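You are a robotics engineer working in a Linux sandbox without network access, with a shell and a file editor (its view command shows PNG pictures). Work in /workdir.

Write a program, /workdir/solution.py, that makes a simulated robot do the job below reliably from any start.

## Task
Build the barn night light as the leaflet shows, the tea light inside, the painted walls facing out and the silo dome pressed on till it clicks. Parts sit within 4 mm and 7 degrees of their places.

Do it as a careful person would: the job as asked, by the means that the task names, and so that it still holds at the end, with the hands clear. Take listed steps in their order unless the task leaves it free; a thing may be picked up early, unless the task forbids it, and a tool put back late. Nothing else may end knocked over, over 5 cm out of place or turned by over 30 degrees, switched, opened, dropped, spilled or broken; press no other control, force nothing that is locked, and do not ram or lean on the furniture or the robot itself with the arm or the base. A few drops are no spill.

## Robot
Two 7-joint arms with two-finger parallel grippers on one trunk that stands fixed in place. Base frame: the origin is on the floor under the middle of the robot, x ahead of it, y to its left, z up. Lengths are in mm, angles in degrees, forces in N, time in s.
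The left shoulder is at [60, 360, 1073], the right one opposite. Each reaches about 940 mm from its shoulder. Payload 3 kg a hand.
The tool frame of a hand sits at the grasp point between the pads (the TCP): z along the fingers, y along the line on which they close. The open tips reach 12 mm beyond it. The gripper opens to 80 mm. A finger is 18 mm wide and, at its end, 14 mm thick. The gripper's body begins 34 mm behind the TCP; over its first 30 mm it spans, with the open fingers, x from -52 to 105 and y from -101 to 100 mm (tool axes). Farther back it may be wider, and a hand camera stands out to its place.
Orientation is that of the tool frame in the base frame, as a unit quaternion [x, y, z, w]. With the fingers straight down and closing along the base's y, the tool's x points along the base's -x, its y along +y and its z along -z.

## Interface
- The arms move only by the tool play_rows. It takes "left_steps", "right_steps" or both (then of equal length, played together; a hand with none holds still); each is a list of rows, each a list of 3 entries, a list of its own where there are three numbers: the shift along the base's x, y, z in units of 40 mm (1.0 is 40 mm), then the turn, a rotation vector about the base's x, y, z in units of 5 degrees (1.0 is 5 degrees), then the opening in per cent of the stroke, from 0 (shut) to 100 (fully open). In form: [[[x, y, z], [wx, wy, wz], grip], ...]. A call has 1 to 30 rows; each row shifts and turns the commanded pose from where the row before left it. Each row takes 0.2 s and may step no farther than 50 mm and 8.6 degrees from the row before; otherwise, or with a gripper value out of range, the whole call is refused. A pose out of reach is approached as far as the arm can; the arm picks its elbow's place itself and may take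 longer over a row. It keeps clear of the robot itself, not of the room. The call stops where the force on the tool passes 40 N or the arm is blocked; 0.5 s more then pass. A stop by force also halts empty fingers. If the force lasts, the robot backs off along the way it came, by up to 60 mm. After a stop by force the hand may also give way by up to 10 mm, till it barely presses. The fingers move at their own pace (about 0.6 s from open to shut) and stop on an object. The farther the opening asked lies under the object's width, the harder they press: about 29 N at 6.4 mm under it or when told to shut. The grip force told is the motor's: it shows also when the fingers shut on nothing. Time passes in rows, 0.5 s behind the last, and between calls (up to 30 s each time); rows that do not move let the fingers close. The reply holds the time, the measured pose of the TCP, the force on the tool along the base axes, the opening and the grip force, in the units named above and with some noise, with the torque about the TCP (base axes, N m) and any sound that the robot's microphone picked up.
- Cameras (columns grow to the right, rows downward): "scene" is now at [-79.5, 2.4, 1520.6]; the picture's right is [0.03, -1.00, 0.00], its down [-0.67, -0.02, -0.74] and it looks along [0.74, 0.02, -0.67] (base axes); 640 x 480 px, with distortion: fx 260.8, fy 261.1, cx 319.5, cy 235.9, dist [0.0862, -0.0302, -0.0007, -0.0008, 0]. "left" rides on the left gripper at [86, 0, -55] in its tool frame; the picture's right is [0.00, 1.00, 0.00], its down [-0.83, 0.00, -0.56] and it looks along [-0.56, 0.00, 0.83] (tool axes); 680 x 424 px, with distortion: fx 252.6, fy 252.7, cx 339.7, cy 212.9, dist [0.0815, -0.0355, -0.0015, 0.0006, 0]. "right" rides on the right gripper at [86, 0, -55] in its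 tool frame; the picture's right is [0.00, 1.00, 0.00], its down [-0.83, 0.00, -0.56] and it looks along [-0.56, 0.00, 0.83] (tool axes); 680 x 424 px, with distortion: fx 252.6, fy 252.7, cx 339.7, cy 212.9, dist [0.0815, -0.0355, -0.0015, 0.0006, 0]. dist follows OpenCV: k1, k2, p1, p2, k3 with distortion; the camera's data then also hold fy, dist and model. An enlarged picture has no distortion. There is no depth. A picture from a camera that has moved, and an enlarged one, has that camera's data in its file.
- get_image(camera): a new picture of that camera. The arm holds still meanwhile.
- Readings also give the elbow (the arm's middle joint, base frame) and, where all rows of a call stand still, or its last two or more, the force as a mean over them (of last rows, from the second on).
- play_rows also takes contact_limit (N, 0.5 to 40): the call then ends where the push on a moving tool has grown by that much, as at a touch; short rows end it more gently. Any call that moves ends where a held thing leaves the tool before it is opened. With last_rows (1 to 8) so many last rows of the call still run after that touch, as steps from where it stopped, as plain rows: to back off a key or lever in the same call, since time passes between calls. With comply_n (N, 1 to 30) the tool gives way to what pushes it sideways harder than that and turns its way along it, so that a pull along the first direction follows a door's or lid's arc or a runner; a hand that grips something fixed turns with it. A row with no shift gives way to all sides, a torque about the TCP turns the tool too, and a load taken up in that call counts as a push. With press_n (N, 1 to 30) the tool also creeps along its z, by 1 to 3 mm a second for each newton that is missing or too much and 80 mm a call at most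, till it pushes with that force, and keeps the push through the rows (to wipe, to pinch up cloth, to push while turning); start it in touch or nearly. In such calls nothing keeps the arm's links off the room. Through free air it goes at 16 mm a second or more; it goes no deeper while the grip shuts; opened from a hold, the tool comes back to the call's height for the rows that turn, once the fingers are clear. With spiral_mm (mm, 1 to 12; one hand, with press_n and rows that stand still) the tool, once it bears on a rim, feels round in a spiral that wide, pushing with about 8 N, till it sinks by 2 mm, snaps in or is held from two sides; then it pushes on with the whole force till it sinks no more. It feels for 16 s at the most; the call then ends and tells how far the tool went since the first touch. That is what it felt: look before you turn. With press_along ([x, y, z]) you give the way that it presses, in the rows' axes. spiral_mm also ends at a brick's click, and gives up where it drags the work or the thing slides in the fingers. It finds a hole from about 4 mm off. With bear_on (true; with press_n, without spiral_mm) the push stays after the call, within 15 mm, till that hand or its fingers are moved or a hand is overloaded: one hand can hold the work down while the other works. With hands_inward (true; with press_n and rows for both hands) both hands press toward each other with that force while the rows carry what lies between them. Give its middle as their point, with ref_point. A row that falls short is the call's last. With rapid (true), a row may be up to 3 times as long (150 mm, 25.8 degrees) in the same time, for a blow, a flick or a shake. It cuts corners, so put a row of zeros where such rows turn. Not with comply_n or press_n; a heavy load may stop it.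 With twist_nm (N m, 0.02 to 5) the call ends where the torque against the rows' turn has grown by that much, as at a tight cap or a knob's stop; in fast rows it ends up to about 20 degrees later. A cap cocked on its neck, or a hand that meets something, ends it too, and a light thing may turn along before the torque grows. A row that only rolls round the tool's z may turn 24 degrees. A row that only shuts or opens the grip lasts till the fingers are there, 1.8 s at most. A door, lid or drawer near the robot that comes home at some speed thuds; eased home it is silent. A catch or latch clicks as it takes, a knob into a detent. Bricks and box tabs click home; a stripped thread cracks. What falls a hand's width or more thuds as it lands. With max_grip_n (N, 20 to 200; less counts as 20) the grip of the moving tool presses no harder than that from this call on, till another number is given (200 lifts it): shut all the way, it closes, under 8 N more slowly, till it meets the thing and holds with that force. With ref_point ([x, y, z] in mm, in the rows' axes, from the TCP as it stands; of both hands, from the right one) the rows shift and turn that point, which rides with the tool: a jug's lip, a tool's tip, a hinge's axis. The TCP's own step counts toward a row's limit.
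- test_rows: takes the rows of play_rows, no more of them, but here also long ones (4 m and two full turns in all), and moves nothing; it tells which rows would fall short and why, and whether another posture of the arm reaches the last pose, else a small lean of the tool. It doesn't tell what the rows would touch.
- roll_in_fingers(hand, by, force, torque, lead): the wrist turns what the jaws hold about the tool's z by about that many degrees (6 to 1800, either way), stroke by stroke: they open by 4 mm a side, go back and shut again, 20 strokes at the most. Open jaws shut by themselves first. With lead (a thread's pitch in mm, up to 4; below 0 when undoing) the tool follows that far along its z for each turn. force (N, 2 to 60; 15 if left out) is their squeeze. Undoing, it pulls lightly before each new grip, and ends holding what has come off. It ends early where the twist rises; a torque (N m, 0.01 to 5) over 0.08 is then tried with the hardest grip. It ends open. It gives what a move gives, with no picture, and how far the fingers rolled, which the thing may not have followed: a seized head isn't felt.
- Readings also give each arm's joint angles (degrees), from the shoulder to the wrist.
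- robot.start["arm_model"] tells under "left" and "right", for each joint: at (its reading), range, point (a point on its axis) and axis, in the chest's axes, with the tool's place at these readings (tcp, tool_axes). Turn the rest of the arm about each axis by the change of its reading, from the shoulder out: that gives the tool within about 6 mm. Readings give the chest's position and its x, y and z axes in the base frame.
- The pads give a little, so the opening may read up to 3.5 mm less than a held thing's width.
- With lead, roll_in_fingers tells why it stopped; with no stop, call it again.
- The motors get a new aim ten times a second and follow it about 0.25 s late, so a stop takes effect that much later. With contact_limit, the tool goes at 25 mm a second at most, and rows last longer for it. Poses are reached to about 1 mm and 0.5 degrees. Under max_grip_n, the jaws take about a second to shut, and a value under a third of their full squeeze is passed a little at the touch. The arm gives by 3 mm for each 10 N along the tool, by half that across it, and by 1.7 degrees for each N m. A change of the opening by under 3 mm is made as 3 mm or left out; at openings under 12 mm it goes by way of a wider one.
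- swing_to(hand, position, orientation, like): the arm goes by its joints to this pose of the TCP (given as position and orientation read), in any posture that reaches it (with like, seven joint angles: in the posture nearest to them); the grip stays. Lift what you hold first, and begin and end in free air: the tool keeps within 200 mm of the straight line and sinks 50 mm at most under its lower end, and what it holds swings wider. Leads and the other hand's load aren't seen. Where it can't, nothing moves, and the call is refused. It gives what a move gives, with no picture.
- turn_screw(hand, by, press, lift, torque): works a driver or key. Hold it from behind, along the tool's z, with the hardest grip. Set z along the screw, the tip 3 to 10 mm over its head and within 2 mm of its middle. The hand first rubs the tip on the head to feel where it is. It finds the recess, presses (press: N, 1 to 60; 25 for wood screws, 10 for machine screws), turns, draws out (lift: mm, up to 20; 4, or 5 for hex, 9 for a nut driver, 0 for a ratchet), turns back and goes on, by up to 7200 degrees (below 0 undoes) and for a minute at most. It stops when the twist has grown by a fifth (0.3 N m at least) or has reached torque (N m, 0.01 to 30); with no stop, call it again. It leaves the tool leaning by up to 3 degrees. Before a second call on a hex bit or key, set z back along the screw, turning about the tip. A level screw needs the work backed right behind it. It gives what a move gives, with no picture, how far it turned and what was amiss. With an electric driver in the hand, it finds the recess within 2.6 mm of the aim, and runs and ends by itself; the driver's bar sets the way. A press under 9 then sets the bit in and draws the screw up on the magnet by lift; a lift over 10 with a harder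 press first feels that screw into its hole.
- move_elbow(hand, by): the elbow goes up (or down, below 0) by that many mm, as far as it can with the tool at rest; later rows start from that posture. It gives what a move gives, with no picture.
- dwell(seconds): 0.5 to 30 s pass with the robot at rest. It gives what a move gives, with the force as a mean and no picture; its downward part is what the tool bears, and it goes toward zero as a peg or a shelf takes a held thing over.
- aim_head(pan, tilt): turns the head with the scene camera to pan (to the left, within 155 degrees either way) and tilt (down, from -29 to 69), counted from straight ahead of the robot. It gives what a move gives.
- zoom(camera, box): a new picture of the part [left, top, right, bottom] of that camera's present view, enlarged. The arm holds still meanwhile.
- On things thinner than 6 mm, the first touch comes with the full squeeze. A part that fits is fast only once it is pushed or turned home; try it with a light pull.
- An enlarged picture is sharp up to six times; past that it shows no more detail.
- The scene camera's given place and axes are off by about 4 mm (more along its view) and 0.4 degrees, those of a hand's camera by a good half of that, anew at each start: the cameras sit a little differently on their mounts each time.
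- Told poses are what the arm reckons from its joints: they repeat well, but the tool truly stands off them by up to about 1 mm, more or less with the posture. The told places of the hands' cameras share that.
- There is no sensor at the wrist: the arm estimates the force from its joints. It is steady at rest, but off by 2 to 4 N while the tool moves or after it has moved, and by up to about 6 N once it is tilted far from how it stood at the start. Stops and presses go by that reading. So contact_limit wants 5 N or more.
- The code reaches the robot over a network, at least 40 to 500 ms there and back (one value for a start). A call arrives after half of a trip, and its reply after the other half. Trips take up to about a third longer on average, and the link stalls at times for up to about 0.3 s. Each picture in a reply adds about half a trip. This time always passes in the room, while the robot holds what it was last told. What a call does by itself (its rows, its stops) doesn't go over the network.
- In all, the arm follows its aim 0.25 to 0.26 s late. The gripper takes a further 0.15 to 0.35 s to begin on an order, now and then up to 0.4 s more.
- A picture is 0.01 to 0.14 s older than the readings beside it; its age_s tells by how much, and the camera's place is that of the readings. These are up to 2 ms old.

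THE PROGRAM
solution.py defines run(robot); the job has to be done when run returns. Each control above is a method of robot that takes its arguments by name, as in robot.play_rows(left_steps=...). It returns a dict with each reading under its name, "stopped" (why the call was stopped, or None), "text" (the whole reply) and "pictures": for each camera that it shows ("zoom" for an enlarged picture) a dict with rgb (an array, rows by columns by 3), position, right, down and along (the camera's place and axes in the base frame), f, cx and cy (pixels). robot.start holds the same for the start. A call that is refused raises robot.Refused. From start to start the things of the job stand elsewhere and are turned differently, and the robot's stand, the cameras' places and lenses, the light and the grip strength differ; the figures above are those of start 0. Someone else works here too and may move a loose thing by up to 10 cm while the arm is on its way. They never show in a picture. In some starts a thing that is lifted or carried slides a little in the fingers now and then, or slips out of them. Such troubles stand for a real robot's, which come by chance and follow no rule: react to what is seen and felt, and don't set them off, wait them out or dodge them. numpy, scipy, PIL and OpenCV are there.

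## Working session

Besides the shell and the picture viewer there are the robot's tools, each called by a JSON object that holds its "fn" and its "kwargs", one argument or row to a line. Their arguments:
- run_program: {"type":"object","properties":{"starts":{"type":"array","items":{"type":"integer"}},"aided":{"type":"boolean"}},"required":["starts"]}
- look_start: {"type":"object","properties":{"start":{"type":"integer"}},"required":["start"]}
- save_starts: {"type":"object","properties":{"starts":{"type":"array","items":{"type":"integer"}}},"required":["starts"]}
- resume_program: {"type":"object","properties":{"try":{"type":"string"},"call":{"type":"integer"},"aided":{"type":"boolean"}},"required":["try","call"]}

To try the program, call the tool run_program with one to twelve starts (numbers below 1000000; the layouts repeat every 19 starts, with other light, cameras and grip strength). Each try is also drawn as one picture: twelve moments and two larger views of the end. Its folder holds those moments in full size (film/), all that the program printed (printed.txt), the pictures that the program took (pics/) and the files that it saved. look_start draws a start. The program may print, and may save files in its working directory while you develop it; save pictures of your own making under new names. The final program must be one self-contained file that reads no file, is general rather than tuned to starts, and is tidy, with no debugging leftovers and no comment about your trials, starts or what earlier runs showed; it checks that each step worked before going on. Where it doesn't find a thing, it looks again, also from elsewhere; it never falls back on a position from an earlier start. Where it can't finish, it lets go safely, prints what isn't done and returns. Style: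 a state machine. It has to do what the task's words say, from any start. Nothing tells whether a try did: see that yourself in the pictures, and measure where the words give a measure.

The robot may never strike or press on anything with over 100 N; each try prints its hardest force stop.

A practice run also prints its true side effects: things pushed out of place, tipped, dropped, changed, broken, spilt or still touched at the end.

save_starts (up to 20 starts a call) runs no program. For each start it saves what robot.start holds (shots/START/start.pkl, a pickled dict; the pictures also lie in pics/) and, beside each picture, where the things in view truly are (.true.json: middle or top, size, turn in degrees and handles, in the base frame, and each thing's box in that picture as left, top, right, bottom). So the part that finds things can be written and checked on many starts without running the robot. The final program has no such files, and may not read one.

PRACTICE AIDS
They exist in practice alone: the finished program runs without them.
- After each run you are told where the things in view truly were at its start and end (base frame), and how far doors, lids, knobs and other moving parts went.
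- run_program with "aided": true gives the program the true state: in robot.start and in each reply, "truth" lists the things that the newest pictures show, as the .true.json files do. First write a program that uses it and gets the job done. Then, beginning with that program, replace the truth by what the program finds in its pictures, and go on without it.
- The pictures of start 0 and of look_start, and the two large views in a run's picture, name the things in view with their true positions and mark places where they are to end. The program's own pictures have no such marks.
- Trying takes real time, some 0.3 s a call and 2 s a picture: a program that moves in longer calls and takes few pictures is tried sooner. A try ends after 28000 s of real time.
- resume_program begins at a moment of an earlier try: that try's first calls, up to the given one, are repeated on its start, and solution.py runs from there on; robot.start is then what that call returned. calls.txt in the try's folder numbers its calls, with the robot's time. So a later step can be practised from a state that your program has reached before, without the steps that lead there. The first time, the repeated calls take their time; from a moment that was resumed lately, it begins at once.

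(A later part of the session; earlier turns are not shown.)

```bash
cd /workdir && cat src/3_arm.py
```

```text
# --------------------------------------------------------------------- moving

DOWN = turn(y=180)          # the tool with its fingers straight down
PAD_MIDDLE = 3.5            # ahead of the TCP
FAST, STEADY, SLOW, CREEP = 32.0, 12.0, 2.5, 0.45      # mm a row


class Trouble(Exception):
    """Something did not go as planned; the job looks afresh and goes on."""


def lean_of(pose):
    """The rotation vector that tips a tool from straight down to this pose."""
    axis = np.cross(-UP, pose[:3, 2])
    return unit(axis) * np.degrees(np.arctan2(norm(axis), -pose[2, 2]))


def twist_of(pose):
    return yaw_of(turn(*-lean_of(pose)) @ pose @ DOWN)


def raised(pose, by):
    return shift(z=by) @ pose


def make_hand(pose, opening):
    palm = Thing("hand", PALM, None, pose)
    return [palm] + [Thing("finger", FINGER, palm, turn(z=side) @ shift(y=opening / 2)) for side in (0, 180)]


class Arm:
    """One arm with its hand and its camera."""

    def __init__(self, robot, side):
        start = robot.start
        self.robot, self.side, self.sign = robot, side, 1 if side == "left" else -1
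        self.shoulder = np.add(start["chest position"], start["arm_model"][side]["point"][0])
        self.hand = make_hand(DOWN, 0)
        self.palm = self.hand[0]
        self.clicked = False
        self.read(start)
        self.grip = min(self.opening, 80.0)
        self.told_mount = inv(self.pose) @ camera_of(start["pictures"][side])
        self.mount = self.told_mount
        self.rest = shift(430, 520 * self.sign, 1050) @ DOWN

    @property
    def pose(self):
        return self.palm.pose

    def read(self, reply):
        pose = shift(*reply[f"{self.side}_position"])
        pose[:3, :3] = Rotation.from_quat(reply[f"{self.side}_orientation"]).as_matrix()
        self.palm.pose = pose
        self.opening, self.joints = reply[f"{self.side}_opening"], reply[f"{self.side}_joint angles"]
        for finger, model in zip(self.hand[1:], make_hand(pose, self.opening)[1:]):
            finger.local = model.local
        self.clicked |= "click" in reply.get("text", "")

    def posture(self, pose):
        """With the elbow up at this pose: the reach to spare, the wrist's bend and its roll."""
        upper_arm, lower_arm, elbow_kink = 326.6, 392.8, np.radians(12.1)
        along = pose[:3, 2]
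        to_flange = pose[:3, 3] - 207 * along - self.shoulder
        forearm = unit(to_flange)
        for _ in range(3):
            crank = unit((forearm @ along) * along - forearm)
            to_wrist = to_flange + 88 * crank
            length = norm(to_wrist)
            cosine = (length ** 2 + lower_arm ** 2 - upper_arm ** 2) / (2 * length * lower_arm)
            rise = np.arcsin(to_wrist[2] / length) - np.arccos(min(cosine, 1)) - elbow_kink
            forearm = np.append(np.cos(rise) * unit(to_wrist[:2]), np.sin(rise))
        bend = np.degrees(np.arccos(forearm @ along)) * np.sign(forearm[2] - along[2])
        roll = self.sign * np.degrees(np.arctan2(pose[:3, 1] @ crank, pose[:3, 0] @ crank))
        return upper_arm + lower_arm - length, bend, wrap(roll + 45) - 45

    def strain(self, pose):
        """How near a pose is to the arm's limits: 0 if it is easy, inf if it is beyond them."""
        spare, bend, roll = self.posture(pose)
        margins = np.array([spare - 4, bend - 14, 156 - abs(roll + 45)])
        if margins.min() < 0:
            return np.inf
        return 3 * (np.maximum(1 - margins / 22, 0) ** 2).sum()

    def line(self, start, goal, step=FAST):
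        """One pose a row from start to goal, turning the way that the wrist can."""
        roll = self.sign * (self.posture(goal)[2] - self.posture(start)[2])
        twist = wrap(twist_of(goal) - twist_of(start) - roll) + roll
        way, tipping = goal[:3, 3] - start[:3, 3], lean_of(goal) - lean_of(start)
        count = int(np.ceil(max(norm(way) / step, np.hypot(twist, norm(tipping)) / 7, 1)))
        paces = np.r_[0.25, 0.6, np.ones(count - 1), 0.6, 0.25] if step > SLOW else np.ones(count)
        return [shift(*start[:3, 3] + t * way) @ turn(*lean_of(start) + t * tipping)
                @ turn(z=twist_of(start) + t * twist) @ DOWN for t in np.cumsum(paces) / paces.sum()]

    def move(self, *legs, opening=None, touch=None):
        """Goes through the legs, each (pose, mm a row). True if a touch of that force ended it."""
        poses = [self.pose]
        for goal, step in legs:
            poses += self.line(poses[-1], goal, step)
        if opening is not None:
            self.grip = opening
        rows = [[((b[:3, 3] - a[:3, 3]) / 40).tolist(), (six_of(b @ inv(a))[3:] / 5).tolist(), self.grip / 0.8]
                for a, b in zip(poses, poses[1:])]
        limit = {"contact_limit": touch} if touch else {}
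        for first in range(0, len(rows), 30):
            reply = self.robot.play_rows(**{f"{self.side}_steps": rows[first:first + 30]}, **limit)
            self.read(reply)
            if reply["stopped"]:
                if touch and "force" in reply["stopped"]:
                    return True
                raise Trouble(reply["stopped"])
        return False

        self.grip = opening
        rows = [[[0, 0, 0], [0, 0, 0], opening / 0.8]] * 2
        self.read(self.robot.play_rows(**{f"{self.side}_steps": rows}))

    def raise_elbow(self):
        if abs(self.joints[2]) > 25:
            self.read(self.robot.move_elbow(hand=self.side, by=300))

    def swing_to_rest(self):
        self.read(self.robot.swing_to(hand=self.side, position=self.rest[:3, 3].tolist(),
                                      orientation=[0, 1, 0, 0], like=[-23, -10, 0, 135, 0, 55, -23]))


# --------------------------------------------------------------- the leaflet


@dataclass
class Grasp:
    pose: np.ndarray        # the tool in the part's frame
    width: float
    cost: float


def grasps(width, heights, ways=(0, 180), leans=(0, 6, 13, 20, 28, 36), at=(0, 0)):
    """Grasps with the pads' middle at one of the heights, of which the first is best.

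    Way 0 closes along the part's y; the tool leans about the line on which it closes.
    """
    return [Grasp(shift(*at, height) @ turn(z=way) @ turn(y=lean) @ DOWN @ shift(z=-PAD_MIDDLE),
                  width, abs(lean) / 20 + rank / 2)
            for rank, height in enumerate(heights) for way in ways
            for lean in sorted({side * lean for lean in leans for side in (-1, 1)})]


ANY_TURN = tuple(range(0, 360, 15))
ROUND = (TEA_LIGHT, WHITE_RING, RED_RING, DOME)
GRASPS = {
    TEA_LIGHT: grasps(36, (14.5, 16), (0,)),
    GABLE: grasps(8, (80,), leans=(0, 10, 20)),
    WALL: grasps(8, (45, 48.5), leans=(0,)),
    ROOF: grasps(22, (61, 62.5), (90, -90), (0, 10, 20, 28, 36, 44)),
    CUPOLA: grasps(34, (21.5,), (0, 90, 180, -90)),
    HEART: grasps(8, (20, 24)),
    WHITE_RING: grasps(46, (26,), (0,), (0, 10, 20)),
    RED_RING: grasps(46, (26,), (0,), (0, 10, 20)),
    DOME: grasps(48, (11.5, 13), (0,)),
    SUNFLOWER: grasps(8, (42,)),
    PINE: grasps(8, (60, 68)),
    FENCE: grasps(56, (23,), (90, -90)),
    BOARD: grasps(10, (78, 88), ANY_TURN, (0, 15, 28, 40, 50), DOWEL[:2]),
}


@dataclass
class Step:
    """A part and where it goes."""
    part: Thing
    base: Thing             # None for the table
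    seat: np.ndarray        # on the base
    entries: tuple = (TAB,)     # heights over the seat at which the part enters something tight
    short: float = 0.0      # the hand has no room to take it lower than this
    tip: float = 0.0        # it is tipped by this much about its x on the way in
    grasps: list = None

    @property
    def goal(self):
        return self.base.pose @ self.seat if self.base else self.seat

    @property
    def release(self):
        """The part's pose where the hand lets go of it."""
        return self.goal @ shift(z=(self.short - TAB) / 2) @ turn(x=self.tip) @ shift(z=(self.short + TAB) / 2)


def leaflet(board, rack):
    """The kit's parts in the order in which they go on."""
    def racked(name, shape, x, y):
        return Thing(name, shape, rack, shift(x, y))

    def on_dowel(name, shape, height):
        over = DOWEL[2] - height
        return Step(Thing(name, shape), board, shift(*DOWEL[:2], height), (over,), max(over - 60.5, 0))

    roof, cupola = Thing("roof", ROOF), Thing("cupola", CUPOLA)
    between_gables = (62, 58, 54, TAB)
    return [
        Step(Thing("tea light", TEA_LIGHT), board, shift(*BARN, -3), (3,)),
        Step(racked("front gable", GABLE, 64, 105.5), board, shift(-35, -22)),
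        Step(racked("back gable", GABLE, -64, 105.5), board, shift(-35, 66) @ turn(z=180)),
        Step(racked("left wall", WALL, -64, 35), board, shift(-79, 22) @ turn(z=-90), between_gables),
        Step(racked("right wall", WALL, 64, 35), board, shift(9, 22) @ turn(z=90), between_gables,
             short=5.0, tip=-3.0, grasps=grasps(8, (55,), leans=(0,))),
        Step(roof, board, shift(*BARN, 48), (10, 6)),
        Step(cupola, roof, shift(z=65)),
        Step(racked("heart", HEART, 0, -100), cupola, shift(z=28)),
        on_dowel("lower white ring", WHITE_RING, 0),
        on_dowel("red ring", RED_RING, 30),
        on_dowel("upper white ring", WHITE_RING, 60),
        on_dowel("dome", DOME, 90),
        Step(racked("left sunflower", SUNFLOWER, -32, -35), board, shift(-125, -12)),
        Step(racked("right sunflower", SUNFLOWER, 32, -35), board, shift(128, -14)),
        Step(racked("right pine", PINE, 100, -35), board, shift(134, 58)),
        Step(racked("left pine", PINE, -100, -35), board, shift(-128, 58)),
        Step(racked("right fence", FENCE, 82, -100), board, shift(75, -66)),
        Step(racked("left fence", FENCE, -82, -100), board, shift(-115, -66)),
    ]
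```

```bash
cd /workdir && cat src/4_bench.py
```

```text
# ------------------------------------------------------ the bench and its plan

TABLE_HEIGHT = 740.0
UPRIGHT_REACH = 786.0       # from the shoulder, with the fingers straight down and some to spare
LOOK_HEIGHT = 60.0          # of the hand over a grasp when it looks
PICTURE = np.array([680, 424])


def flat(pose):
    return np.array([*pose[:2, 3], yaw_of(pose)])


def spots(places, points):
    """Where points (k, 2) of a thing lie when it stands at places (..., x y yaw)."""
    turned = np.exp(1j * np.radians(places[..., None, 2])) * (np.array(points) @ (1, 1j))
    return places[..., None, :2] + np.stack([turned.real, turned.imag], -1)


def footprint(size):
    return oblong(0, 0, *size[:2])


def outside(places, size, points):
    """How far the nearest of the points (..., k, 2) lies outside a slab at these places."""
    local = ((points - places[..., None, :2]) @ (1, 1j)) * np.exp(-1j * np.radians(places[..., None, 2]))
    over = np.stack([abs(local.real), abs(local.imag)], -1) - size[:2]
    return (norm(np.maximum(over, 0)) + np.minimum(over.max(-1), 0)).min(-1)


def between(boards, racks):
    return np.minimum(outside(boards, BOARD_SIZE, spots(racks, footprint(RACK_SIZE))),
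                      outside(racks, RACK_SIZE, spots(boards, footprint(BOARD_SIZE))))


def grid(*axes):
    return np.stack(np.meshgrid(*axes), -1).reshape(-1, len(axes)).astype(float)


def girth(thing):
    return norm(thing.corners()[:, :2] - thing.middle()[:2]).max()


@dataclass
class Plan:
    """A grasp that suits both ends of a move, with the turn that the part has at each."""
    arm: Arm
    grasp: Grasp
    first: int
    last: int


@dataclass
class Haul:
    """A slide of the board or the rack over the table, by something that stands in it."""
    base: Thing
    handles: list
    way: np.ndarray         # x, y and yaw along it

    @property
    def size(self):
        return BOARD_SIZE if self.base.shape is BOARD else RACK_SIZE

    @property
    def goal(self):
        return shift(*self.way[-1, :2], self.base.pose[2, 3]) @ turn(z=self.way[-1, 2])


class Bench:
    """What is known of the table and its things, and the ways to look at and reach them."""

    def __init__(self, robot):
        self.robot = robot
        self.arms = self.left, self.right = Arm(robot, "left"), Arm(robot, "right")
        self.board, self.rack = Thing("board", BOARD), Thing("rack", RACK)
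        self.steps = leaflet(self.board, self.rack)
        self.things = [self.board, self.rack] + [step.part for step in self.steps]
        self.colour = np.zeros(3)
        self.scene_error = np.eye(4)
        self.front_edge = self.overview = self.rack_home = None

    def known(self):
        return [thing for thing in self.things if thing.known]

    def loose(self):
        return [thing for thing in self.known()[2:] if thing.carrier is None]

    # Getting about.

    def travel(self, arm, goal, opening=None):
        """Up, across above everything, and down to the goal."""
        carried = [t for t in arm.hand + self.known() if t.rides_on(arm.palm)]
        points = apply(inv(arm.pose), np.vstack([t.corners() for t in carried]))
        hang = max(-(points @ pose[2, :3]).min() for pose in (arm.pose, goal))
        track = np.linspace(arm.pose[:2, 3], goal[:2, 3], 20)
        tops = [t.corners()[:, 2].max() for t in self.known()
                if t not in carried and norm(track - t.middle()[:2]).min() < 150 + girth(t)]
        level = max(max(tops + [TABLE_HEIGHT + 75]) + 25 + hang, min(arm.pose[2, 3], goal[2, 3]))
        up, over = (raised(pose, max(level - pose[2, 3], 0)) for pose in (arm.pose, goal))
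        if up[2, 3] > arm.pose[2, 3] + 3:
            arm.move((up, FAST))
        arm.raise_elbow()
        arm.move((over, FAST), opening=opening)
        if over[2, 3] > goal[2, 3] + 1:
            arm.move((goal, 2 * STEADY))

    def rest(self, *arms):
        """Takes the arms out of the way and out of the scene camera's view."""
        for arm in arms:
            if norm(arm.pose[:3, 3] - arm.rest[:3, 3]) > 20:
                if self.board.known:
                    self.travel(arm, arm.rest)
                arm.swing_to_rest()

    # Looking.

    def view(self, picture, camera):
        return View(picture, camera, self.things + self.left.hand + self.right.hand, TABLE_HEIGHT, self.colour)

    def look(self, arm, points=None):
        """A picture from the hand, enlarged on the points if there are any."""
        low, high = np.zeros(2), PICTURE
        if points is not None:
            local = apply(inv(arm.pose @ arm.mount), points)
            pixels = PICTURE / 2 + 260 * local[:, :2] / np.maximum(local[:, 2:], 1)
            size = PICTURE * np.clip(((np.ptp(pixels, axis=0) + 50) / PICTURE).max(), 0.3, 1)
            low = np.clip((pixels.min(0) + pixels.max(0) - size) / 2, 0, PICTURE - size)
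            high = low + size
        picture = self.robot.zoom(camera=arm.side, box=[int(v) for v in (*low, *high)])["pictures"]["zoom"]
        arm.palm.pose = camera_of(picture) @ inv(arm.told_mount)
        return self.view(picture, arm.pose @ arm.mount)

    def survey(self):
        """Finds the table and all that stands on it with the scene camera."""
        self.rest(*self.arms)
        self.robot.aim_head(pan=2, tilt=42)
        picture = self.robot.zoom(camera="scene", box=[160, 120, 480, 360])["pictures"]["zoom"]
        view = self.overview = self.view(picture, self.scene_error @ camera_of(picture))
        if self.front_edge is None:
            self.find_table(view)
        standing = sorted((t for t in self.things if t.carrier is None), key=lambda t: -t.shape.radius)
        for thing in standing:
            if thing.known and not self.settle(view, thing, 6, 0):
                thing.local = None
        for thing in standing:
            if not thing.known:
                self.search(view, thing)

    def find_table(self, view):
        xs, ys = np.arange(400, 1000, 2.0), np.arange(-400, 400, 10.0)
        pixels = view.project(np.stack(np.meshgrid(xs, ys, TABLE_HEIGHT), -1)[:, :, 0])
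        colours = view.sample(view.rgb, pixels)
        top = colours[:, xs > 580].reshape(-1, 3).astype(float)
        self.colour[:] = np.median(top, 0)
        for _ in range(5):
            self.colour[:] = top[np.argsort(norm(top - self.colour))[:len(top) // 2]].mean(0)
        bare = (norm(unit(colours) - unit(self.colour)) < 0.06) & (norm(colours) > 0.75 * norm(self.colour))
        begins = xs[(gaussian_filter1d(bare * 1.0, 2, axis=1) > 0.5).argmax(1)]
        self.front_edge = least_squares(lambda line: np.polyval(line, ys) - begins,
                                        [0, np.median(begins)], loss="cauchy", f_scale=3).x

    def on_table(self, points):
        """How far behind the table's front edge the points (..., 2) lie."""
        return points[..., 0] - np.polyval(self.front_edge, points[..., 1])

    @staticmethod
    def settle(view, thing, reach, rise=1.0):
        """Fits a thing that stands on the table near where it is thought to be."""
        before = thing.pose
        spread = (reach, reach, rise, 0, 0, 0 if thing.shape in ROUND else 60 * reach / thing.shape.radius)
        thing.pose = raised(before, TABLE_HEIGHT - thing.corners()[:, 2].min())
        found = view.fit(thing, spread, reach, shift(*thing.middle())).good()
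        if not found:
            thing.pose = before
        return found

    def search(self, view, thing):
        """Looks for a thing all over a picture."""
        yaws = {BOARD: range(-150, -29, 6), RACK: range(-138, -41, 6), ROOF: range(-180, 0, 10),
                CUPOLA: range(-120, -30, 30)}.get(thing.shape, [-90])
        stances = [shift(z=TABLE_HEIGHT - thing.shape.corners[:, 2].min()) @ turn(z=yaw) for yaw in yaws]
        thing.carrier = thing.local = best = None
        best_share = 0.62
        for thing.local in view.guesses(thing.shape, stances, 6):
            match = view.fit(thing, (10, 10, 0, 0, 0, 15 * (len(yaws) > 1)), 12)
            if match.share > best_share and match.count > 50 and all(
                    gap(thing, other) > -3 for other in self.known() if not other.rides_on(thing)):
                best, best_share = thing.pose, match.share
        thing.local = best

    def calibrate(self, arm):
        """Finds how the hand's camera sits on its mount, from views of the board from all sides."""
        views = []
        for side in (-110, -55, 0, 55) if arm is self.left else (110, 55, 0, -55):
            target = apply(self.board.pose, (-50 * arm.sign, -30, 0))
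            pose = turn(z=side) @ turn(y=18) @ DOWN
            camera = pose @ arm.mount
            pose[:3, 3] = target - 270 * camera[:3, 2] - camera[:3, 3]
            while arm.posture(pose)[0] < 30:
                pose[:2, 3] += 5 * unit(arm.shoulder[:2] - pose[:2, 3])
            self.travel(arm, pose, 80)
            view = self.look(arm)
            if view.fit(self.board, (8, 8, 4, 0.7, 0.7, 3), 16).good():
                views.append((arm.pose, inv(view.camera) @ self.board.pose))
        if len(views) < 3:
            raise Trouble(f"the {arm.side} camera does not find the board")

        def mount_and_board(x):
            return arm.told_mount @ motion(x[:6]), shift(*x[6:9]) @ turn(z=x[9])

        def errors(x):
            mount, board = mount_and_board(x)
            seen = [six_of(inv(board) @ tool @ mount @ shown) / (0.4, 0.4, 0.4, 0.1, 0.1, 0.06)
                    for tool, shown in views]
            level = (x[8] - TABLE_HEIGHT - BOARD_SIZE[2]) / 0.5
            return np.r_[np.ravel(seen), x[:6] / (2.5, 2.5, 2.5, 0.3, 0.3, 0.3), level]

        start = np.r_[np.zeros(6), self.board.pose[:3, 3], yaw_of(self.board.pose)]
        arm.mount, self.board.pose = mount_and_board(least_squares(errors, start, loss="soft_l1", f_scale=2).x)

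    # Choosing grasps.

    def crowding(self, tool, opening, part):
        """How tight it is for the hand on its way down to this pose: 0 if free, inf if it would touch."""
        cost = 0.0
        for height in (0, 20, 50):
            hand = make_hand(raised(tool, height), opening)
            lowest = [piece.corners()[:, 2].min() - TABLE_HEIGHT for piece in hand]
            rooms = np.array([gap(piece, thing, 9) for piece in hand for thing in self.known()
                              if thing is not part or piece is hand[0]] + [lowest[0] - 3])
            if rooms.min() < 1 or min(lowest) < 1.5:
                return np.inf
            cost = max(cost, 4 * (np.maximum(1 - rooms / 9, 0) ** 2).sum())
        return cost

    def plan(self, mover, part, choices, firsts, lasts, arms=None):
        """The best grasp of `part` that takes `mover` from one of `firsts` to one of `lasts`."""
        rest, hold = mover.local, inv(mover.pose) @ part.pose

        def in_reach(arm, grasp, poses):
            tools = [pose @ hold @ grasp.pose for pose in poses]
            costs = [max(arm.strain(tool), arm.strain(raised(tool, 1000 - tool[2, 3]) if tool[2, 3] < 900 else tool) / 2)
                     + abs(arm.posture(tool)[2]) / 150 for tool in tools]
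            return sorted((cost, k) for k, cost in enumerate(costs) if cost < np.inf)

        def clearest(grasp, poses, ranked, bound):
            best = None
            for cost, k in ranked:
                if cost < bound - 0.3:
                    mover.pose = poses[k]
                    cost += self.crowding(part.pose @ grasp.pose, grasp.width + 12, part)
                    if cost < bound:
                        bound, best = cost, k
            return bound, best

        options = [(arm, grasp, in_reach(arm, grasp, firsts), in_reach(arm, grasp, lasts))
                   for arm in arms or self.arms for grasp in choices]
        options = sorted((o for o in options if o[2] and o[3]), key=lambda o: o[1].cost + o[2][0][0] + o[3][0][0])
        best, bound = None, 1e3
        for arm, grasp, starts, ends in options:
            start_cost, first = clearest(grasp, firsts, starts, bound - grasp.cost - ends[0][0])
            end_cost, last = clearest(grasp, lasts, ends, bound - grasp.cost - start_cost)
            if first is not None and last is not None:
                best, bound = Plan(arm, grasp, first, last), grasp.cost + start_cost + end_cost
        mover.local = rest
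        return best

    # Bringing the board and the rack into reach.

    def overreach(self, arm, points):
        return norm(points - arm.shoulder[:2]).max(-1) - UPRIGHT_REACH

    def best_haul(self, base, handles, ways, costs):
        """The cheapest of the ways (n, k, 3) on which the board and the rack stay apart."""
        board, rack = (ways, flat(self.rack.pose)) if base is self.board else (flat(self.board.pose), ways)
        room = between(board, rack)
        costs = costs + 40 * np.maximum(np.minimum(room[:, 0] - 1, 14) - room.min(1), 0)
        costs += 10 * np.maximum(14 - room[:, -1], 0) + 0.1 * norm((ways[:, -1] - ways[:, 0]) * (1, 1, 4))
        way = ways[costs.argmin()]
        return Haul(base, handles, way) if norm((way[-1] - way[0]) * (1, 1, 3)) > 7 else None

    def rack_haul(self):
        """The rack comes forward while its plates are out of reach, and then goes back."""
        parts = [thing for thing in self.things if thing.carrier is self.rack]
        if not parts:
            return None
        here, slots = flat(self.rack.pose), [part.local[:2, 3] for part in parts]
        ends = self.rack_home + grid(np.arange(-200, 1, 4), np.arange(0, 41, 4), [0])
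        too_far = self.overreach(self.left, spots(ends, slots))
        if self.overreach(self.left, spots(self.rack_home, slots)) < 0:
            ends, too_far = self.rack_home[None], np.zeros(1)
            if norm((here - self.rack_home) * (1, 1, 1.5)) < 14:
                return None
        elif self.overreach(self.left, spots(here, slots)) < 4:
            return None
        handles = sorted(parts, key=lambda part: (part.shape is not SUNFLOWER, abs(part.local[0, 3])))
        costs = 10 * np.maximum(too_far + 6, 0)
        return self.best_haul(self.rack, handles, np.linspace(here, ends, 9, axis=1), costs)

    def board_haul(self):
        """The board comes by its dowel till the front gable can go in, and by that gable the rest of the way."""
        gable = self.steps[1].part
        steered = gable.carrier is self.board
        far_points = [(-35, 66), (-150, 58), (142, 58), (170, -14)] if steered else [(-35, -22)]

        def misfits(places):
            too_far = self.overreach(self.left, spots(places, far_points))
            overhang = 5 - self.on_table(spots(places, [(-134, -66), (94, -66)])).min(-1)
            if not steered:
                return np.stack([too_far, overhang], -1)
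            return np.stack([too_far, overhang, 8 - between(places, self.rack_home),
                             self.overreach(self.right, spots(places, [DOWEL[:2]]))], -1)

        here = flat(self.board.pose)
        if misfits(here).max() < 4:
            return None
        if steered:
            ends = grid(np.arange(560, 760, 4), np.arange(-100, 240, 5), np.arange(-126, -70, 2))
            ends = ends[np.argsort(misfits(ends).max(1))[:4000]]
            ways = np.linspace(here, ends, 9, axis=1)
        else:
            ways = self.trailing(here, grid(np.arange(-160, 61, 4), np.arange(-80, 121, 4)))
        corners = self.on_table(spots(ways[:, -1], footprint(BOARD_SIZE))).min(1)
        misfit = misfits(ways[:, -1])
        costs = (10 * np.maximum(misfit, 0) + np.maximum(misfit + 12, 0) ** 2 / 8).sum(1)
        return self.best_haul(self.board, [gable if steered else self.board], ways,
                              costs + 0.5 * np.maximum(10 - corners, 0))

    @staticmethod
    def trailing(here, pulls):
        """The ways of the board when its dowel is pulled by so much; it swings as it follows."""
        friction_radius, stages = 125, 8
        ways = [np.tile(here, (len(pulls), 1))]
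        for _ in range(stages):
            dowel = spots(ways[-1], [DOWEL[:2]])[:, 0]
            lever, pull = dowel - ways[-1][:, :2], pulls / stages
            swing = (lever[:, 0] * pull[:, 1] - lever[:, 1] * pull[:, 0]) / (friction_radius ** 2 + norm(lever) ** 2)
            at_dowel = np.c_[dowel + pull, ways[-1][:, 2] + np.degrees(swing)]
            ways.append(np.c_[spots(at_dowel, [-DOWEL[:2]])[:, 0], at_dowel[:, 2]])
        return np.stack(ways, 1)

    def in_the_way(self, haul):
        """The loose things that a haul would push or hem in."""
        def hindered(thing):
            room = outside(haul.way, haul.size, thing.corners()[:, :2])
            return room.min() < min(room[0] - 3, 25) or (thing.shape is CUPOLA and room[-1] < min(room[0], 60))
        return [thing for thing in self.loose() if hindered(thing)]

    def free_places(self, thing, haul=None):
        """Poses on bare table, to the right of the work, in which the thing could wait; nearest first."""
        places = np.stack(np.meshgrid(*SEARCHED, TABLE_HEIGHT), -1)[:, :, 0]
        pixels = self.overview.project(places)
        bare = (self.overview.sample(self.overview.likeness(self.colour), pixels) > 0.4) & self.overview.shows(pixels)
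        bare = cv2.medianBlur(bare.astype(np.uint8), 3)
        points = places[::3, ::3, :2].reshape(-1, 2)
        room = 4 * cv2.distanceTransform(bare, cv2.DIST_L2, 3)[::3, ::3].ravel() + 25
        room = np.minimum(room, self.on_table(points) + 20)
        for other in self.loose():
            room = np.minimum(room, norm(points - other.middle()[:2]) - girth(other))
        slabs = [(flat(self.board.pose)[None], BOARD_SIZE), (flat(self.rack.pose)[None], RACK_SIZE)]
        for way, size in slabs + ([(haul.way, haul.size)] if haul else []):
            room = np.minimum(room, outside(way[:, None], size, points[:, None]).min(0) - 25)
        room -= girth(thing)
        cost = (norm(points - thing.middle()[:2]) + 3 * np.maximum(points[:, 1] + 240, 0)
                + 6 * np.maximum(60 - room, 0))
        fit = np.flatnonzero((room > 38) & (self.overreach(self.right, points[:, None]) < -20))
        return [shift(*points[k], TABLE_HEIGHT) @ turn(z=-90) for k in fit[np.argsort(cost[fit])]]
```

```bash
cd /workdir && cat src/5_job.py; cat devwrap.py
```

```text
# -------------------------------------------------------------------- the job

TOUCH = 9.0             # N; what counts as meeting something
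CLICK_FORCE = 30.0


class Job:
    """The state machine. Each state is a method that returns the next state."""

    def __init__(self, robot):
        self.robot, self.bench = robot, Bench(robot)
        self.todo = list(self.bench.steps)
        self.step = self.haul = self.plan = None
        self.troubles = self.tries = 0

    def run(self):
        state = self.survey
        while state:
            try:
                state = state()
            except (Trouble, self.robot.Refused) as trouble:
                print(f"Trouble: {trouble}")
                self.troubles += 1
                if state == self.finish:
                    break
                state = self.recover if self.troubles <= 3 else self.finish
        print("Not done: " + ", ".join(step.part.name for step in self.todo) if self.todo else "All parts are on.")

    @property
    def arm(self):
        return self.plan.arm

    # The states.

    def survey(self):
        bench = self.bench
        bench.survey()
        missing = [thing.name for thing in bench.things if thing.carrier is None and not thing.known]
        if missing:
            raise Trouble("cannot find the " + ", ".join(missing))
        return self.calibrate if bench.rack_home is None else self.choose

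    def calibrate(self):
        bench = self.bench
        for arm in bench.arms:
            bench.rest(*(other for other in bench.arms if other is not arm))
            bench.calibrate(arm)
        measured = bench.board.pose
        if not bench.overview.fit(bench.board, (10, 10, 5, 0, 0, 2), 14).good():
            raise Trouble("the board has moved")
        bench.scene_error = measured @ inv(bench.board.pose) @ bench.scene_error
        bench.board.pose, bench.front_edge = measured, None
        bench.survey()
        bench.rack_home = flat(bench.rack.pose) + (-8, 24, 0)
        return self.choose

    def choose(self):
        """Decides what comes next: a part, or what has to be moved for its sake."""
        bench = self.bench
        if not self.todo:
            return self.finish
        self.step, self.tries = self.todo[0], 0
        self.haul = None
        if self.step.part.shape is not TEA_LIGHT:
            self.haul = bench.rack_haul() or (bench.board_haul() if self.step.part.shape is GABLE else None)
        if self.haul:
            return self.clear_way if bench.in_the_way(self.haul) else self.drag
        self.plan = self.plan_for(self.step)
        if not self.plan:
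            raise Trouble(f"no grasp suits the {self.step.part.name}")
        return self.pick

    def clear_way(self):
        """Finds a place for a thing that is in the way of the haul."""
        for thing in self.bench.in_the_way(self.haul):
            places = self.bench.free_places(thing, self.haul)
            for place in places[:1] + places[5::len(places) // 8 + 1]:
                self.step = Step(thing, None, place, ())
                self.plan = self.plan_for(self.step)
                if self.plan:
                    return self.pick
        raise Trouble(f"cannot clear the way for the {self.haul.base.name}")

    def drag(self):
        """Slides the board or the rack over the table."""
        bench, haul, base = self.bench, self.haul, self.haul.base
        for handle in haul.handles:
            goal = haul.goal
            if handle is base:      # the dowel turns in the fingers
                goal = shift(*(apply(goal, DOWEL) - apply(base.pose, DOWEL))) @ base.pose
            self.plan = bench.plan(base, handle, GRASPS[handle.shape], [base.pose], [goal])
            if self.plan:
                break
        else:
            raise Trouble(f"cannot reach the {base.name}")
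        self.grasp(handle)
        end = goal @ inv(base.pose) @ self.arm.pose
        self.arm.move((raised(end, self.arm.pose[2, 3] - end[2, 3]), 6))
        base.pose = haul.goal
        self.let_go()
        if not bench.settle(bench.look(self.arm), base, 25):
            return self.survey
        return self.choose

    def pick(self):
        """Takes the part and lifts it clear."""
        part, arm = self.step.part, self.arm
        part.pose = part.pose @ turn(z=self.turns(part)[self.plan.first])
        self.grasp(part)
        part.hand_to(arm.palm)
        off = six_of(part.local @ self.plan.grasp.pose) * (1, 0, 1, 0, 1, 0)    # the pads centre it
        part.local = motion(off) @ inv(self.plan.grasp.pose)
        arm.move((raised(arm.pose, 14), 2 * SLOW))
        return self.carry

    def carry(self):
        """Brings the part over its place."""
        self.bench.travel(self.arm, self.tool_at(max(self.step.entries, default=0) + 28))
        return self.insert

    def insert(self):
        """Lines the part up by sight and lowers it till it is in."""
        step, arm = self.step, self.arm
        entry = max(step.entries, default=0)
        self.line_up()
        if not arm.move((self.tool_at(entry + 12), 2 * SLOW), (self.tool_at(entry + 5), SLOW), touch=TOUCH):
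            self.line_up()
            legs = []
            for height in step.entries:
                legs += [(self.tool_at(height + 1.5), SLOW), (self.tool_at(max(height - 2.5, step.short)), CREEP)]
            if step.short:
                legs += [(self.tool_at(step.short + 1.5), SLOW), (self.tool_at(step.short), CREEP)]
            else:
                legs += [(self.tool_at(min(1.5, entry or 1.5)), SLOW / 2), (self.tool_at(-1.5), CREEP)]
            arm.move(*legs, touch=CLICK_FORCE if step.part.shape is DOME and step.base else TOUCH)
        if step.part.pose[2, 3] - step.release[2, 3] < 1.8:
            return self.release
        self.tries += 1
        if self.tries > 3:
            raise Trouble(f"the {step.part.name} does not go in")
        arm.move((raised(arm.pose, self.tool_at(entry + 15)[2, 3] - arm.pose[2, 3]), 2 * SLOW))
        return self.insert

    def release(self):
        step = self.step
        step.part.carrier, step.part.local = step.base, step.seat
        self.let_go()
        self.tries = 0
        return self.check

    def check(self):
        """Looks whether the part sits in its place."""
        step, part = self.step, self.step.part
        view = self.bench.look(self.arm)
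        if step.base is None:
            return self.choose if self.bench.settle(view, part, 5) else self.survey
        self.find_base(view)
        match = view.fit(part, (0.4, 0.4, 3, 2, 2, 0 if part.shape in ROUND else 1), 6)
        off = six_of(inv(step.seat) @ part.local)
        if not match.good(0.4):
            raise Trouble(f"the {part.name} does not show in its place")
        if off[2] > 1.5 or norm(off[3:]) > 4:
            return self.press
        print(f"The {part.name} is on.")
        self.todo.pop(0)
        self.troubles = 0
        return self.choose

    def press(self):
        """Presses the part home with the shut fingers."""
        part = self.step.part
        self.tries += 1
        if self.tries > 2:
            raise Trouble(f"the {part.name} does not go home")
        top = part.shape.corners[:, 2].max()
        choices = grasps(-12, (top + 12 - PAD_MIDDLE,), (0, 90, 180, -90), (0, 15))
        self.plan = self.bench.plan(part, part, choices, [part.pose], [self.step.goal], [self.arm]) or None
        if not self.plan:
            raise Trouble(f"no room to press the {part.name}")
        above, home = (pose @ self.plan.grasp.pose for pose in (part.pose, self.step.goal))
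        proud = above[2, 3] - home[2, 3]
        self.bench.travel(self.arm, raised(home, proud + 20), 0)
        self.arm.move((raised(home, proud + 4), SLOW), (raised(home, -2), CREEP),
                      touch=CLICK_FORCE if part.shape is DOME else 1.5 * TOUCH)
        self.arm.move((raised(self.arm.pose, LOOK_HEIGHT), STEADY))
        part.local = self.step.seat
        return self.check

    def recover(self):
        return self.finish

    def finish(self):
        for arm in self.bench.arms:
            arm.set_grip(min(arm.opening + 10, 80))
        self.bench.rest(*self.bench.arms)

    # What the states share.

    @staticmethod
    def turns(part):
        """The turns about its z that leave a part the same."""
        return ANY_TURN if part.shape in ROUND else (0,)

    def plan_for(self, step):
        part = step.part
        turns = [turn(z=angle) for angle in self.turns(part)]
        return self.bench.plan(part, part, step.grasps or GRASPS[part.shape],
                               [part.pose @ t for t in turns], [step.release @ t for t in turns])

    def tool_at(self, height):
        """The tool's pose that has the held part so far over its seat."""
        part = self.step.part
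        release = self.step.release @ turn(z=self.turns(part)[self.plan.last])
        return raised(release, height - self.step.short) @ inv(part.local)

    def grasp(self, part):
        """Goes over the part, looks, goes down and shuts the fingers on it."""
        bench, arm, grasp = self.bench, self.arm, self.plan.grasp
        bench.rest(*(other for other in bench.arms if other is not arm))
        bench.travel(arm, raised(part.pose @ grasp.pose, LOOK_HEIGHT), grasp.width + 12)
        base = part.carrier or part
        view = bench.look(arm, part.corners() if base.shape.radius < 100 else None)
        if not bench.settle(view, base, 8):
            raise Trouble(f"the {base.name} is not where it was")
        tool = part.pose @ grasp.pose
        overlap = part.corners()[:, 2].max() - tool[2, 3] + 13
        arm.move((raised(tool, overlap + 6), STEADY))
        if arm.move((raised(tool, 4), SLOW), touch=TOUCH) or arm.move((tool, SLOW / 2), touch=TOUCH):
            raise Trouble(f"the fingers met something at the {part.name}")
        arm.set_grip(0)
        if not -3.5 < arm.opening - grasp.width < 1.5:
            raise Trouble(f"the fingers missed the {part.name}")

    def let_go(self):
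        arm = self.arm
        arm.set_grip(self.plan.grasp.width + 10)
        arm.move((raised(arm.pose, LOOK_HEIGHT), STEADY))

    def find_base(self, view):
        """Fits the board and, where the part goes on another one, that one too."""
        base = self.step.base
        found = self.bench.settle(view, self.bench.board, 4)
        if base is not self.bench.board:
            found = view.fit(base, (1, 1, 0.5, 0.5, 0.5, 1), 3).good(0.4)
        if not found:
            raise Trouble(f"the {base.name} is not where it was")

    def line_up(self):
        """Measures the place and the held part in one picture."""
        arm, part = self.arm, self.step.part
        view = self.bench.look(arm)
        if self.step.base:
            self.find_base(view)
        held = part.local
        if not view.fit(part, (0.4, 0.5, 0.4, 0.2, 0.4, 0.2), 3, arm.pose).good(0.4):
            part.local = held


def run(robot):
    Job(robot).run()


# ======================================================== development logging
import pickle as _pk, time as _time, traceback as _tb, builtins as _bi
np.set_printoptions(suppress=True, precision=2, linewidth=200)
_LOG = open("log.txt", "w"); _FITS = []; _S = dict(n=0, t=0.0, truth=None, pic=0)
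def _log(*a): _bi.print(f"[{_S['n']} {_S['t']:.0f}]", *a, file=_LOG, flush=True)
def print(*a):
    _log("PRINT", *a)
    if "is on" not in str(a[0]): _bi.print(f"[{_S['n']}]", *a)
class _Rec:
    def __init__(s, r): s._r = r; s.start = r.start; s.Refused = r.Refused
    def __getattr__(s, name):
        def call(**k):
            r = getattr(s._r, name)(**k); _S['n'] += 1; _S['t'] = r.get('time', _S['t'])
            if r.get('truth'): _S['truth'] = r['truth']
            if name == 'zoom':
                _S['pic'] = _S['n']; _log('zoom', k['camera'], k['box']); return r
            h = k.get('hand') or ('left' if 'left_steps' in k else 'right')
            rows = k.get(h + '_steps'); d = np.sum([x[0] for x in rows], 0) * 40 if rows else ''
            extra = [l for l in r['text'].split('\n') if l and not l.startswith(('left_', 'right_', 'time', 'chest', 'head'))]
            _log(name[:5], h[0], len(rows or []), d, k.get('contact_limit', ''), '->', r[h + '_position'], 'F', r[h + '_wrist_force'], 'o', r[h + '_opening'], 'q', np.round(r[h + '_joint angles']).astype(int), ' | '.join(extra)[:260])
            return r
        return call
_fit0 = View.fit
_init0 = View.__init__
def _init(self, *a):
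    _init0(self, *a); self.pic = _S['pic']
View.__init__ = _init
def _fit(self, thing, spread, reach=8.0, about=None, **k):
    idx = {id(t): i for i, t in enumerate(self.things)}
    rec = dict(pic=self.pic, camera=self.camera, f=self.focal, c=self.centre, colour=np.array(self.table_colour), thing=idx.get(id(thing)), spread=spread, reach=reach, about=about, truth=_S['truth'],
               state=[(idx.get(id(t.carrier)), t.local) for t in self.things])
    before = thing.pose; frame = before if about is None else about
    m = _fit0(self, thing, spread, reach, about, **k); _FITS.append(rec)
    err = ''
    for t in _S['truth'] or []:
        d = thing.middle() - t['centre']
        if norm(d) < 12 and thing.name.split()[-1] in t['name']: err = f"true-err {d} {wrap(2 * (yaw_of(thing.pose) - t['yaw'])) / 2:.1f} tilt {t['tilt']}"
    _log(f"  fit#{len(_FITS) - 1}", thing.name, f"{m.share:.2f}/{m.count}", six_of(inv(frame) @ thing.pose @ inv(before) @ frame), '@', thing.pose[:3, 3], f"{yaw_of(thing.pose):.1f}", err)
    return m
View.fit = _fit
def _wrap(name):
    f = getattr(Job, name)
    def g(self):
        t0 = _time.process_time(); _log('==', name, self.step.part.name if self.step else '')
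        if name in ('pick',): _log('  plan', self.arm.side, six_of(self.plan.grasp.pose @ DOWN), self.plan.first, self.plan.last)
        if name == 'drag': _log('  haul', self.haul.base.name, self.haul.way[0], self.haul.way[-1])
        r = f(self)
        if _time.process_time() - t0 > 3: _log('  cpu %.1f' % (_time.process_time() - t0))
        return r
    setattr(Job, name, g)
_names = list(vars(Job))
for _n in _names[_names.index('survey'):_names.index('finish') + 1]: _wrap(_n)
def run(robot):
    t0 = _time.time()
    try: Job(_Rec(robot)).run()
    except Exception: _log(_tb.format_exc()); _bi.print(_tb.format_exc()[-900:])
    _pk.dump(_FITS, open('fits.pkl', 'wb')); _log('real', _time.time() - t0, 'cpu', _time.process_time())
```

```bash
cd /workdir; cat vt.py dev.py fake.py; ls runs runs/014*; ls runs/014*/pics | head -50
```

```text
# offline vision test helpers
import time,glob,sys
from dev import loadm,show
for f in sorted(glob.glob('/workdir/src/[1-4]_*.py')): exec(compile(open(f).read(),f,'exec'))
np.set_printoptions(suppress=True,precision=2,linewidth=170)
def world():
    W={}
    def add(n,s,c=None,l=None): W[n]=Thing(n,s,W.get(c),l)
    add('board',BOARD);add('rack',RACK)
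    for n,s,x,y in[('gable',GABLE,64,105),('wall',WALL,64,35),('pine',PINE,100,-35),('sun',SUNFLOWER,32,-35),('fence',FENCE,82,-100)]:
        for k in(-1,1): add(n+'LR'[k>0],s,'rack',shift(k*x,y))
    add('heart',HEART,'rack',shift(0,-100))
    for n,s in[('roof',ROOF),('red',RED_RING),('w1',WHITE_RING),('w2',WHITE_RING),('dome',DOME),('cup',CUPOLA),('tea',TEA_LIGHT)]: add(n,s)
    return W
def tool(p,h=None):
    h=h or p['hand'];T=shift(*p['st'][h+'_position']);T[:3,:3]=Rotation.from_quat(p['st'][h+'_orientation']).as_matrix();return T
def hand(p,h=None):
    h=h or p['hand']
    if h=='scene': return []
    P=Thing('palm',PALM,None,tool(p,h));o=p['st'][h+'_opening']/2
    return [P]+[Thing('f',FINGER,P,turn(z=a)@shift(y=o)) for a in(0,180)]
def view(p,things,corr=None,tc=(115,145,168)):
    C=camera_of(p)
    if corr is not None:
        T=tool(p);L=inv(T)@C;L2=turn(*corr[3:6])@L;L2[:3,3]=L[:3,3]+corr[:3];C=T@L2
    return View(p,C,list(things)+hand(p),740.,np.array(tc,float))
def draw(v,things,s=2,crop=None):
    im=cv2.resize(v.rgb.astype(np.uint8),None,fx=s,fy=s,interpolation=cv2.INTER_CUBIC)
    P,n,st=v.edges(things)
    if len(P):
        o=v.offsets(P,n,st,1.0);px=v.project(P);tol=np.maximum(.5*v.focal/norm(P-v.eye),.9)
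        for q,d,t in zip(px,o,tol):
            cv2.circle(im,tuple(np.round(((q+.5)*s-.5)*16).astype(int)),18,(0,255,0) if abs(d)<t else (255,255,0) if np.isfinite(d) else (255,0,255),-1,cv2.LINE_AA,4)
        if crop:
            a=np.maximum((px.min(0)-crop)*s,0).astype(int);b=((px.max(0)+crop)*s).astype(int);im=im[a[1]:b[1],a[0]:b[0]]
    return im
def survey(v,W,verbose=False):
    g=np.stack(np.meshgrid(np.arange(570,1000,10.),np.arange(-500,500,10.),740.),-1)[:,:,0]
    v.table_colour=np.median(v.sample(v.rgb,v.project(g)).reshape(-1,3),0).astype(float)
    for n,h,yaws in[('board',762,np.arange(-150,-29,6)),('rack',758,np.arange(-132,-47,6)),('roof',740,np.arange(-180,0,10)),('red',740,[-90]),('w1',740,[-90]),('w2',740,[-90]),('dome',740,[-90]),('cup',740,[-120,-90,-60]),('tea',740,[-90])]:
        t0=time.time();T=W[n];res=[]
        G=v.guesses(T.shape,[shift(z=h)@turn(z=y) for y in yaws],6);t1=time.time()
        for q in G:
            T.pose=q;m=v.fit(T,(10,10,0,0,0,15 if len(yaws)>1 else 0),12)
            if m.count>40 and min([15]+[gap(T,o) for o in W.values() if o.known and not o.rides_on(T)])>-3: res.append((m.share,m.count,T.pose,norm(T.pose[:3,3]-q[:3,3])))
        b=max(res,key=lambda r:r[0]);T.pose=b[2]
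        if verbose: print(n,T.pose[:3,3],round(yaw_of(T.pose),1),[(round(float(r[0]),2),r[1],int(r[3])) for r in res],'%.2f %.2f'%(t1-t0,time.time()-t1))
import pickle
cal=np.load('/workdir/data/cal0.npy');C0={'left':cal[4:10],'right':cal[11:17],'scene':None}
def w0():
    W=world()
    for k,l in pickle.load(open('/workdir/data/w0.pkl','rb')).items():
        if W[k].carrier is None: W[k].local=l
    return W
import json,numpy as np,cv2
def load(path):
    p=json.load(open(path+'.json'))
    p={k:(np.array(v,float) if isinstance(v,list) else v) for k,v in p.items()}
    p['rgb']=cv2.imread(path+'.png')[:,:,::-1].copy()
    return p
def ray(p,u,v):
    d=p['along']+p['right']*(u-p['cx'])/p['f']+p['down']*(v-p['cy'])/p.get('fy',p['f'])
    return d/np.linalg.norm(d)
def onz(p,u,v,z):
    d=ray(p,u,v); return p['position']+d*(z-p['position'][2])/d[2]
def proj(p,P):
    d=np.asarray(P,float)-p['position']; z=d@p['along']
    return np.stack([p['cx']+p['f']*(d@p['right'])/z,p['cy']+p.get('fy',p['f'])*(d@p['down'])/z],-1)
def tri(obs):
    A=np.zeros((3,3));b=np.zeros(3)
    for p,u,v in obs:
        d=ray(p,u,v);M=np.eye(3)-np.outer(d,d);A+=M;b+=M@p['position']
    return np.linalg.solve(A,b)
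import pickle
def loadm(f='data/meas.pkl'):
    D=pickle.load(open(f,'rb'))
    for p in D.values(): p['rgb']=cv2.imdecode(p['rgb'],1)
    return D
def show(ims,cols=2,w=None,out='m.png'):
    from mont import mont
    mont([np.ascontiguousarray((i['rgb'] if isinstance(i,dict) else i)[:,:,::-1]) for i in ims],out,cols,w)
def rect(p,O,U,V,ur,vr,s=5,grid=10):
    us=np.arange(ur[0],ur[1],1/s);vs=np.arange(vr[1],vr[0],-1/s)
    P=np.array(O,float)+us[None,:,None]*np.array(U,float)+vs[:,None,None]*np.array(V,float)
    m=proj(p,P).astype(np.float32)
    im=cv2.remap(p['rgb'],m[...,0],m[...,1],cv2.INTER_CUBIC)
    if grid:
        o=im.copy()
        for u in np.arange(np.ceil(ur[0]/grid)*grid,ur[1],grid):
            X=int(round((u-ur[0])*s));cv2.line(o,(X,0),(X,im.shape[0]),(0,255,255) if u else (255,0,0),1)
        for v in np.arange(np.ceil(vr[0]/grid)*grid,vr[1],grid):
            Y=int(round((vr[1]-v)*s));cv2.line(o,(0,Y),(im.shape[1],Y),(0,255,255) if v else (255,0,0),1)
        im=cv2.addWeighted(im,.7,o,.3,0)
        for u in np.arange(np.ceil(ur[0]/grid/2)*grid*2,ur[1],grid*2): cv2.putText(im,'%g'%u,(int((u-ur[0])*s)+1,10),0,.35,(255,255,0),1)
        for v in np.arange(np.ceil(vr[0]/grid/2)*grid*2,vr[1],grid*2): cv2.putText(im,'%g'%v,(0,int((vr[1]-v)*s)-1),0,.35,(255,255,0),1)
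    return im
# kinematic stand-in: perfect perception, checks reach and clearance along all rows
import sys,pickle,time,glob
import vt
exec(compile(open('/workdir/final.py').read(),'final.py','exec'))
np.set_printoptions(suppress=True,precision=0,linewidth=200)
class V:
    def fit(s,*a,**k): return Match(1,100)
    def project(s,P): return P[...,:2]
    def shows(s,p): return np.ones(p.shape[:-1],bool)
    def likeness(s,c): return None
    def sample(s,i,p): return (abs(p[...,1])<650)*1.0
class R:
    class Refused(Exception): pass
    def __init__(s):
        s.start=pickle.load(open('shots/0/start.pkl','rb'));s.P={h:shift(*s.start[h+'_position'])@DOWN for h in('left','right')};s.o={'left':80,'right':80};s.t=0;s.n=0;s.bad={}
    def reply(s):
        r=dict(stopped=None,text='click');s.n+=1;s.t+=.8
        for h,P in s.P.items(): r.update({h+'_position':P[:3,3],h+'_orientation':Rotation.from_matrix(P[:3,:3]).as_quat(),h+'_opening':s.o[h],h+'_joint angles':[0]*7,h+'_wrist_force':[0,0,0]})
        return r
    def swing_to(s,hand,position,**k): s.P[hand]=shift(*position)@DOWN;return s.reply()
    def play_rows(s,**k):
        h='left' if 'left_steps' in k else 'right';b=s.job.bench;arm=getattr(b,h)
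        for d,w,g in k[h+'_steps']:
            assert norm(np.array(d))*40<=50 and norm(np.array(w))*5<=8.6 and 0<=g<=100
            P=turn(*np.array(w)*5)@s.P[h];P[:3,3]=s.P[h][:3,3]+np.array(d)*40;s.P[h]=P;s.t+=.2
            s.o[h]=g*.8 if g else max(s.job.plan.grasp.width,0)
            sp,be,ro=arm.posture(P);nm=s.job.step.part.name if s.job.step else ''
            if sp<2 or be<8 or abs(ro+45)>160: s.bad[nm,'lim']=np.array([sp,be,ro,*P[:3,3]])
            if norm(np.array(d))*40>7:
                for t in b.known():
                    if not t.rides_on(arm.palm) and gap(make_hand(P,0)[0],t)<1: s.bad[nm,'hit '+t.name]=P[:3,3]
        return s.reply()
def go(name,L,verbose=False):
    r=R();j=r.job=Job(r);b=j.bench;out=[]
    m=dict(board='board',rack='rack',roof='roof',red='red ring',w1='lower white ring',w2='upper white ring',dome='dome',cup='cupola',tea='tea light')
    T={t.name:t for t in b.things}
    for k,n in m.items(): T[n].local=L[k]
    def survey(*a): b.rest(*b.arms);b.front_edge=L['edge'];b.overview=V()
    b.survey=survey;b.look=lambda *a,**k:V();b.calibrate=lambda a:None
    for st in('pick','drag'):
        def w(st=st,f=getattr(j,st)):
            if st=='drag': out.append(f'HAUL {j.haul.base.name} {j.haul.way[0]}>{j.haul.way[-1]}')
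            elif j.step.base is None: out.append(f'aside {j.step.part.name} {j.arm.side[0]} {j.step.seat[:2,3]}')
            elif verbose: out.append(f'{j.step.part.name} {j.arm.side[0]} lean{norm(lean_of(j.plan.grasp.pose)):.0f} tw{twist_of(j.plan.grasp.pose):.0f} z{j.plan.grasp.pose[2,3]:.0f}')
            if len(out)>45: raise SystemError(out)
            return f()
        setattr(j,st,w)
    global print
    import builtins
    print=lambda *a:out.append(a[0]) if 'is on' not in a[0] else None
    t0=time.time();j.run();print=builtins.print
    print(name,'; '.join(out),r.bad,f'sim {r.t:.0f}s calls {r.n} cpu {time.time()-t0:.0f}',flush=True)
if __name__=='__main__':
    LS=pickle.load(open('data/layouts.pkl','rb'))
    ks=[int(a) for a in sys.argv[1:] if a!='v'] or sorted(LS)
    for k in ks: go(k,LS[k],'v' in sys.argv)
runs:
002_start0
004_start0
005_start0
006_start0
007_start0
008_start0
009_start4
009_start5
010_start5
011_start8
012_start4
012_start8
013_start19
013_start20
013_start23
013_start29
014_start19

runs/014_start19:
calls.txt
film
film.png
fits.pkl
log.txt
pics
printed.txt
solution.py
000_left.json
000_left.png
000_right.json
000_right.png
000_scene.json
000_scene.png
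005_zoom.json
005_zoom.png
008_zoom.json
008_zoom.png
010_zoom.json
010_zoom.png
013_zoom.json
013_zoom.png
015_zoom.json
015_zoom.png
021_zoom.json
021_zoom.png
023_zoom.json
023_zoom.png
026_zoom.json
026_zoom.png
028_zoom.json
028_zoom.png
033_zoom.json
033_zoom.png
037_zoom.json
037_zoom.png
049_zoom.json
049_zoom.png
052_zoom.json
052_zoom.png
057_zoom.json
057_zoom.png
063_zoom.json
063_zoom.png
073_zoom.json
073_zoom.png
081_zoom.json
081_zoom.png
091_zoom.json
091_zoom.png
096_zoom.json
096_zoom.png
107_zoom.json
107_zoom.png
109_zoom.json
109_zoom.png
114_zoom.json
114_zoom.png
```

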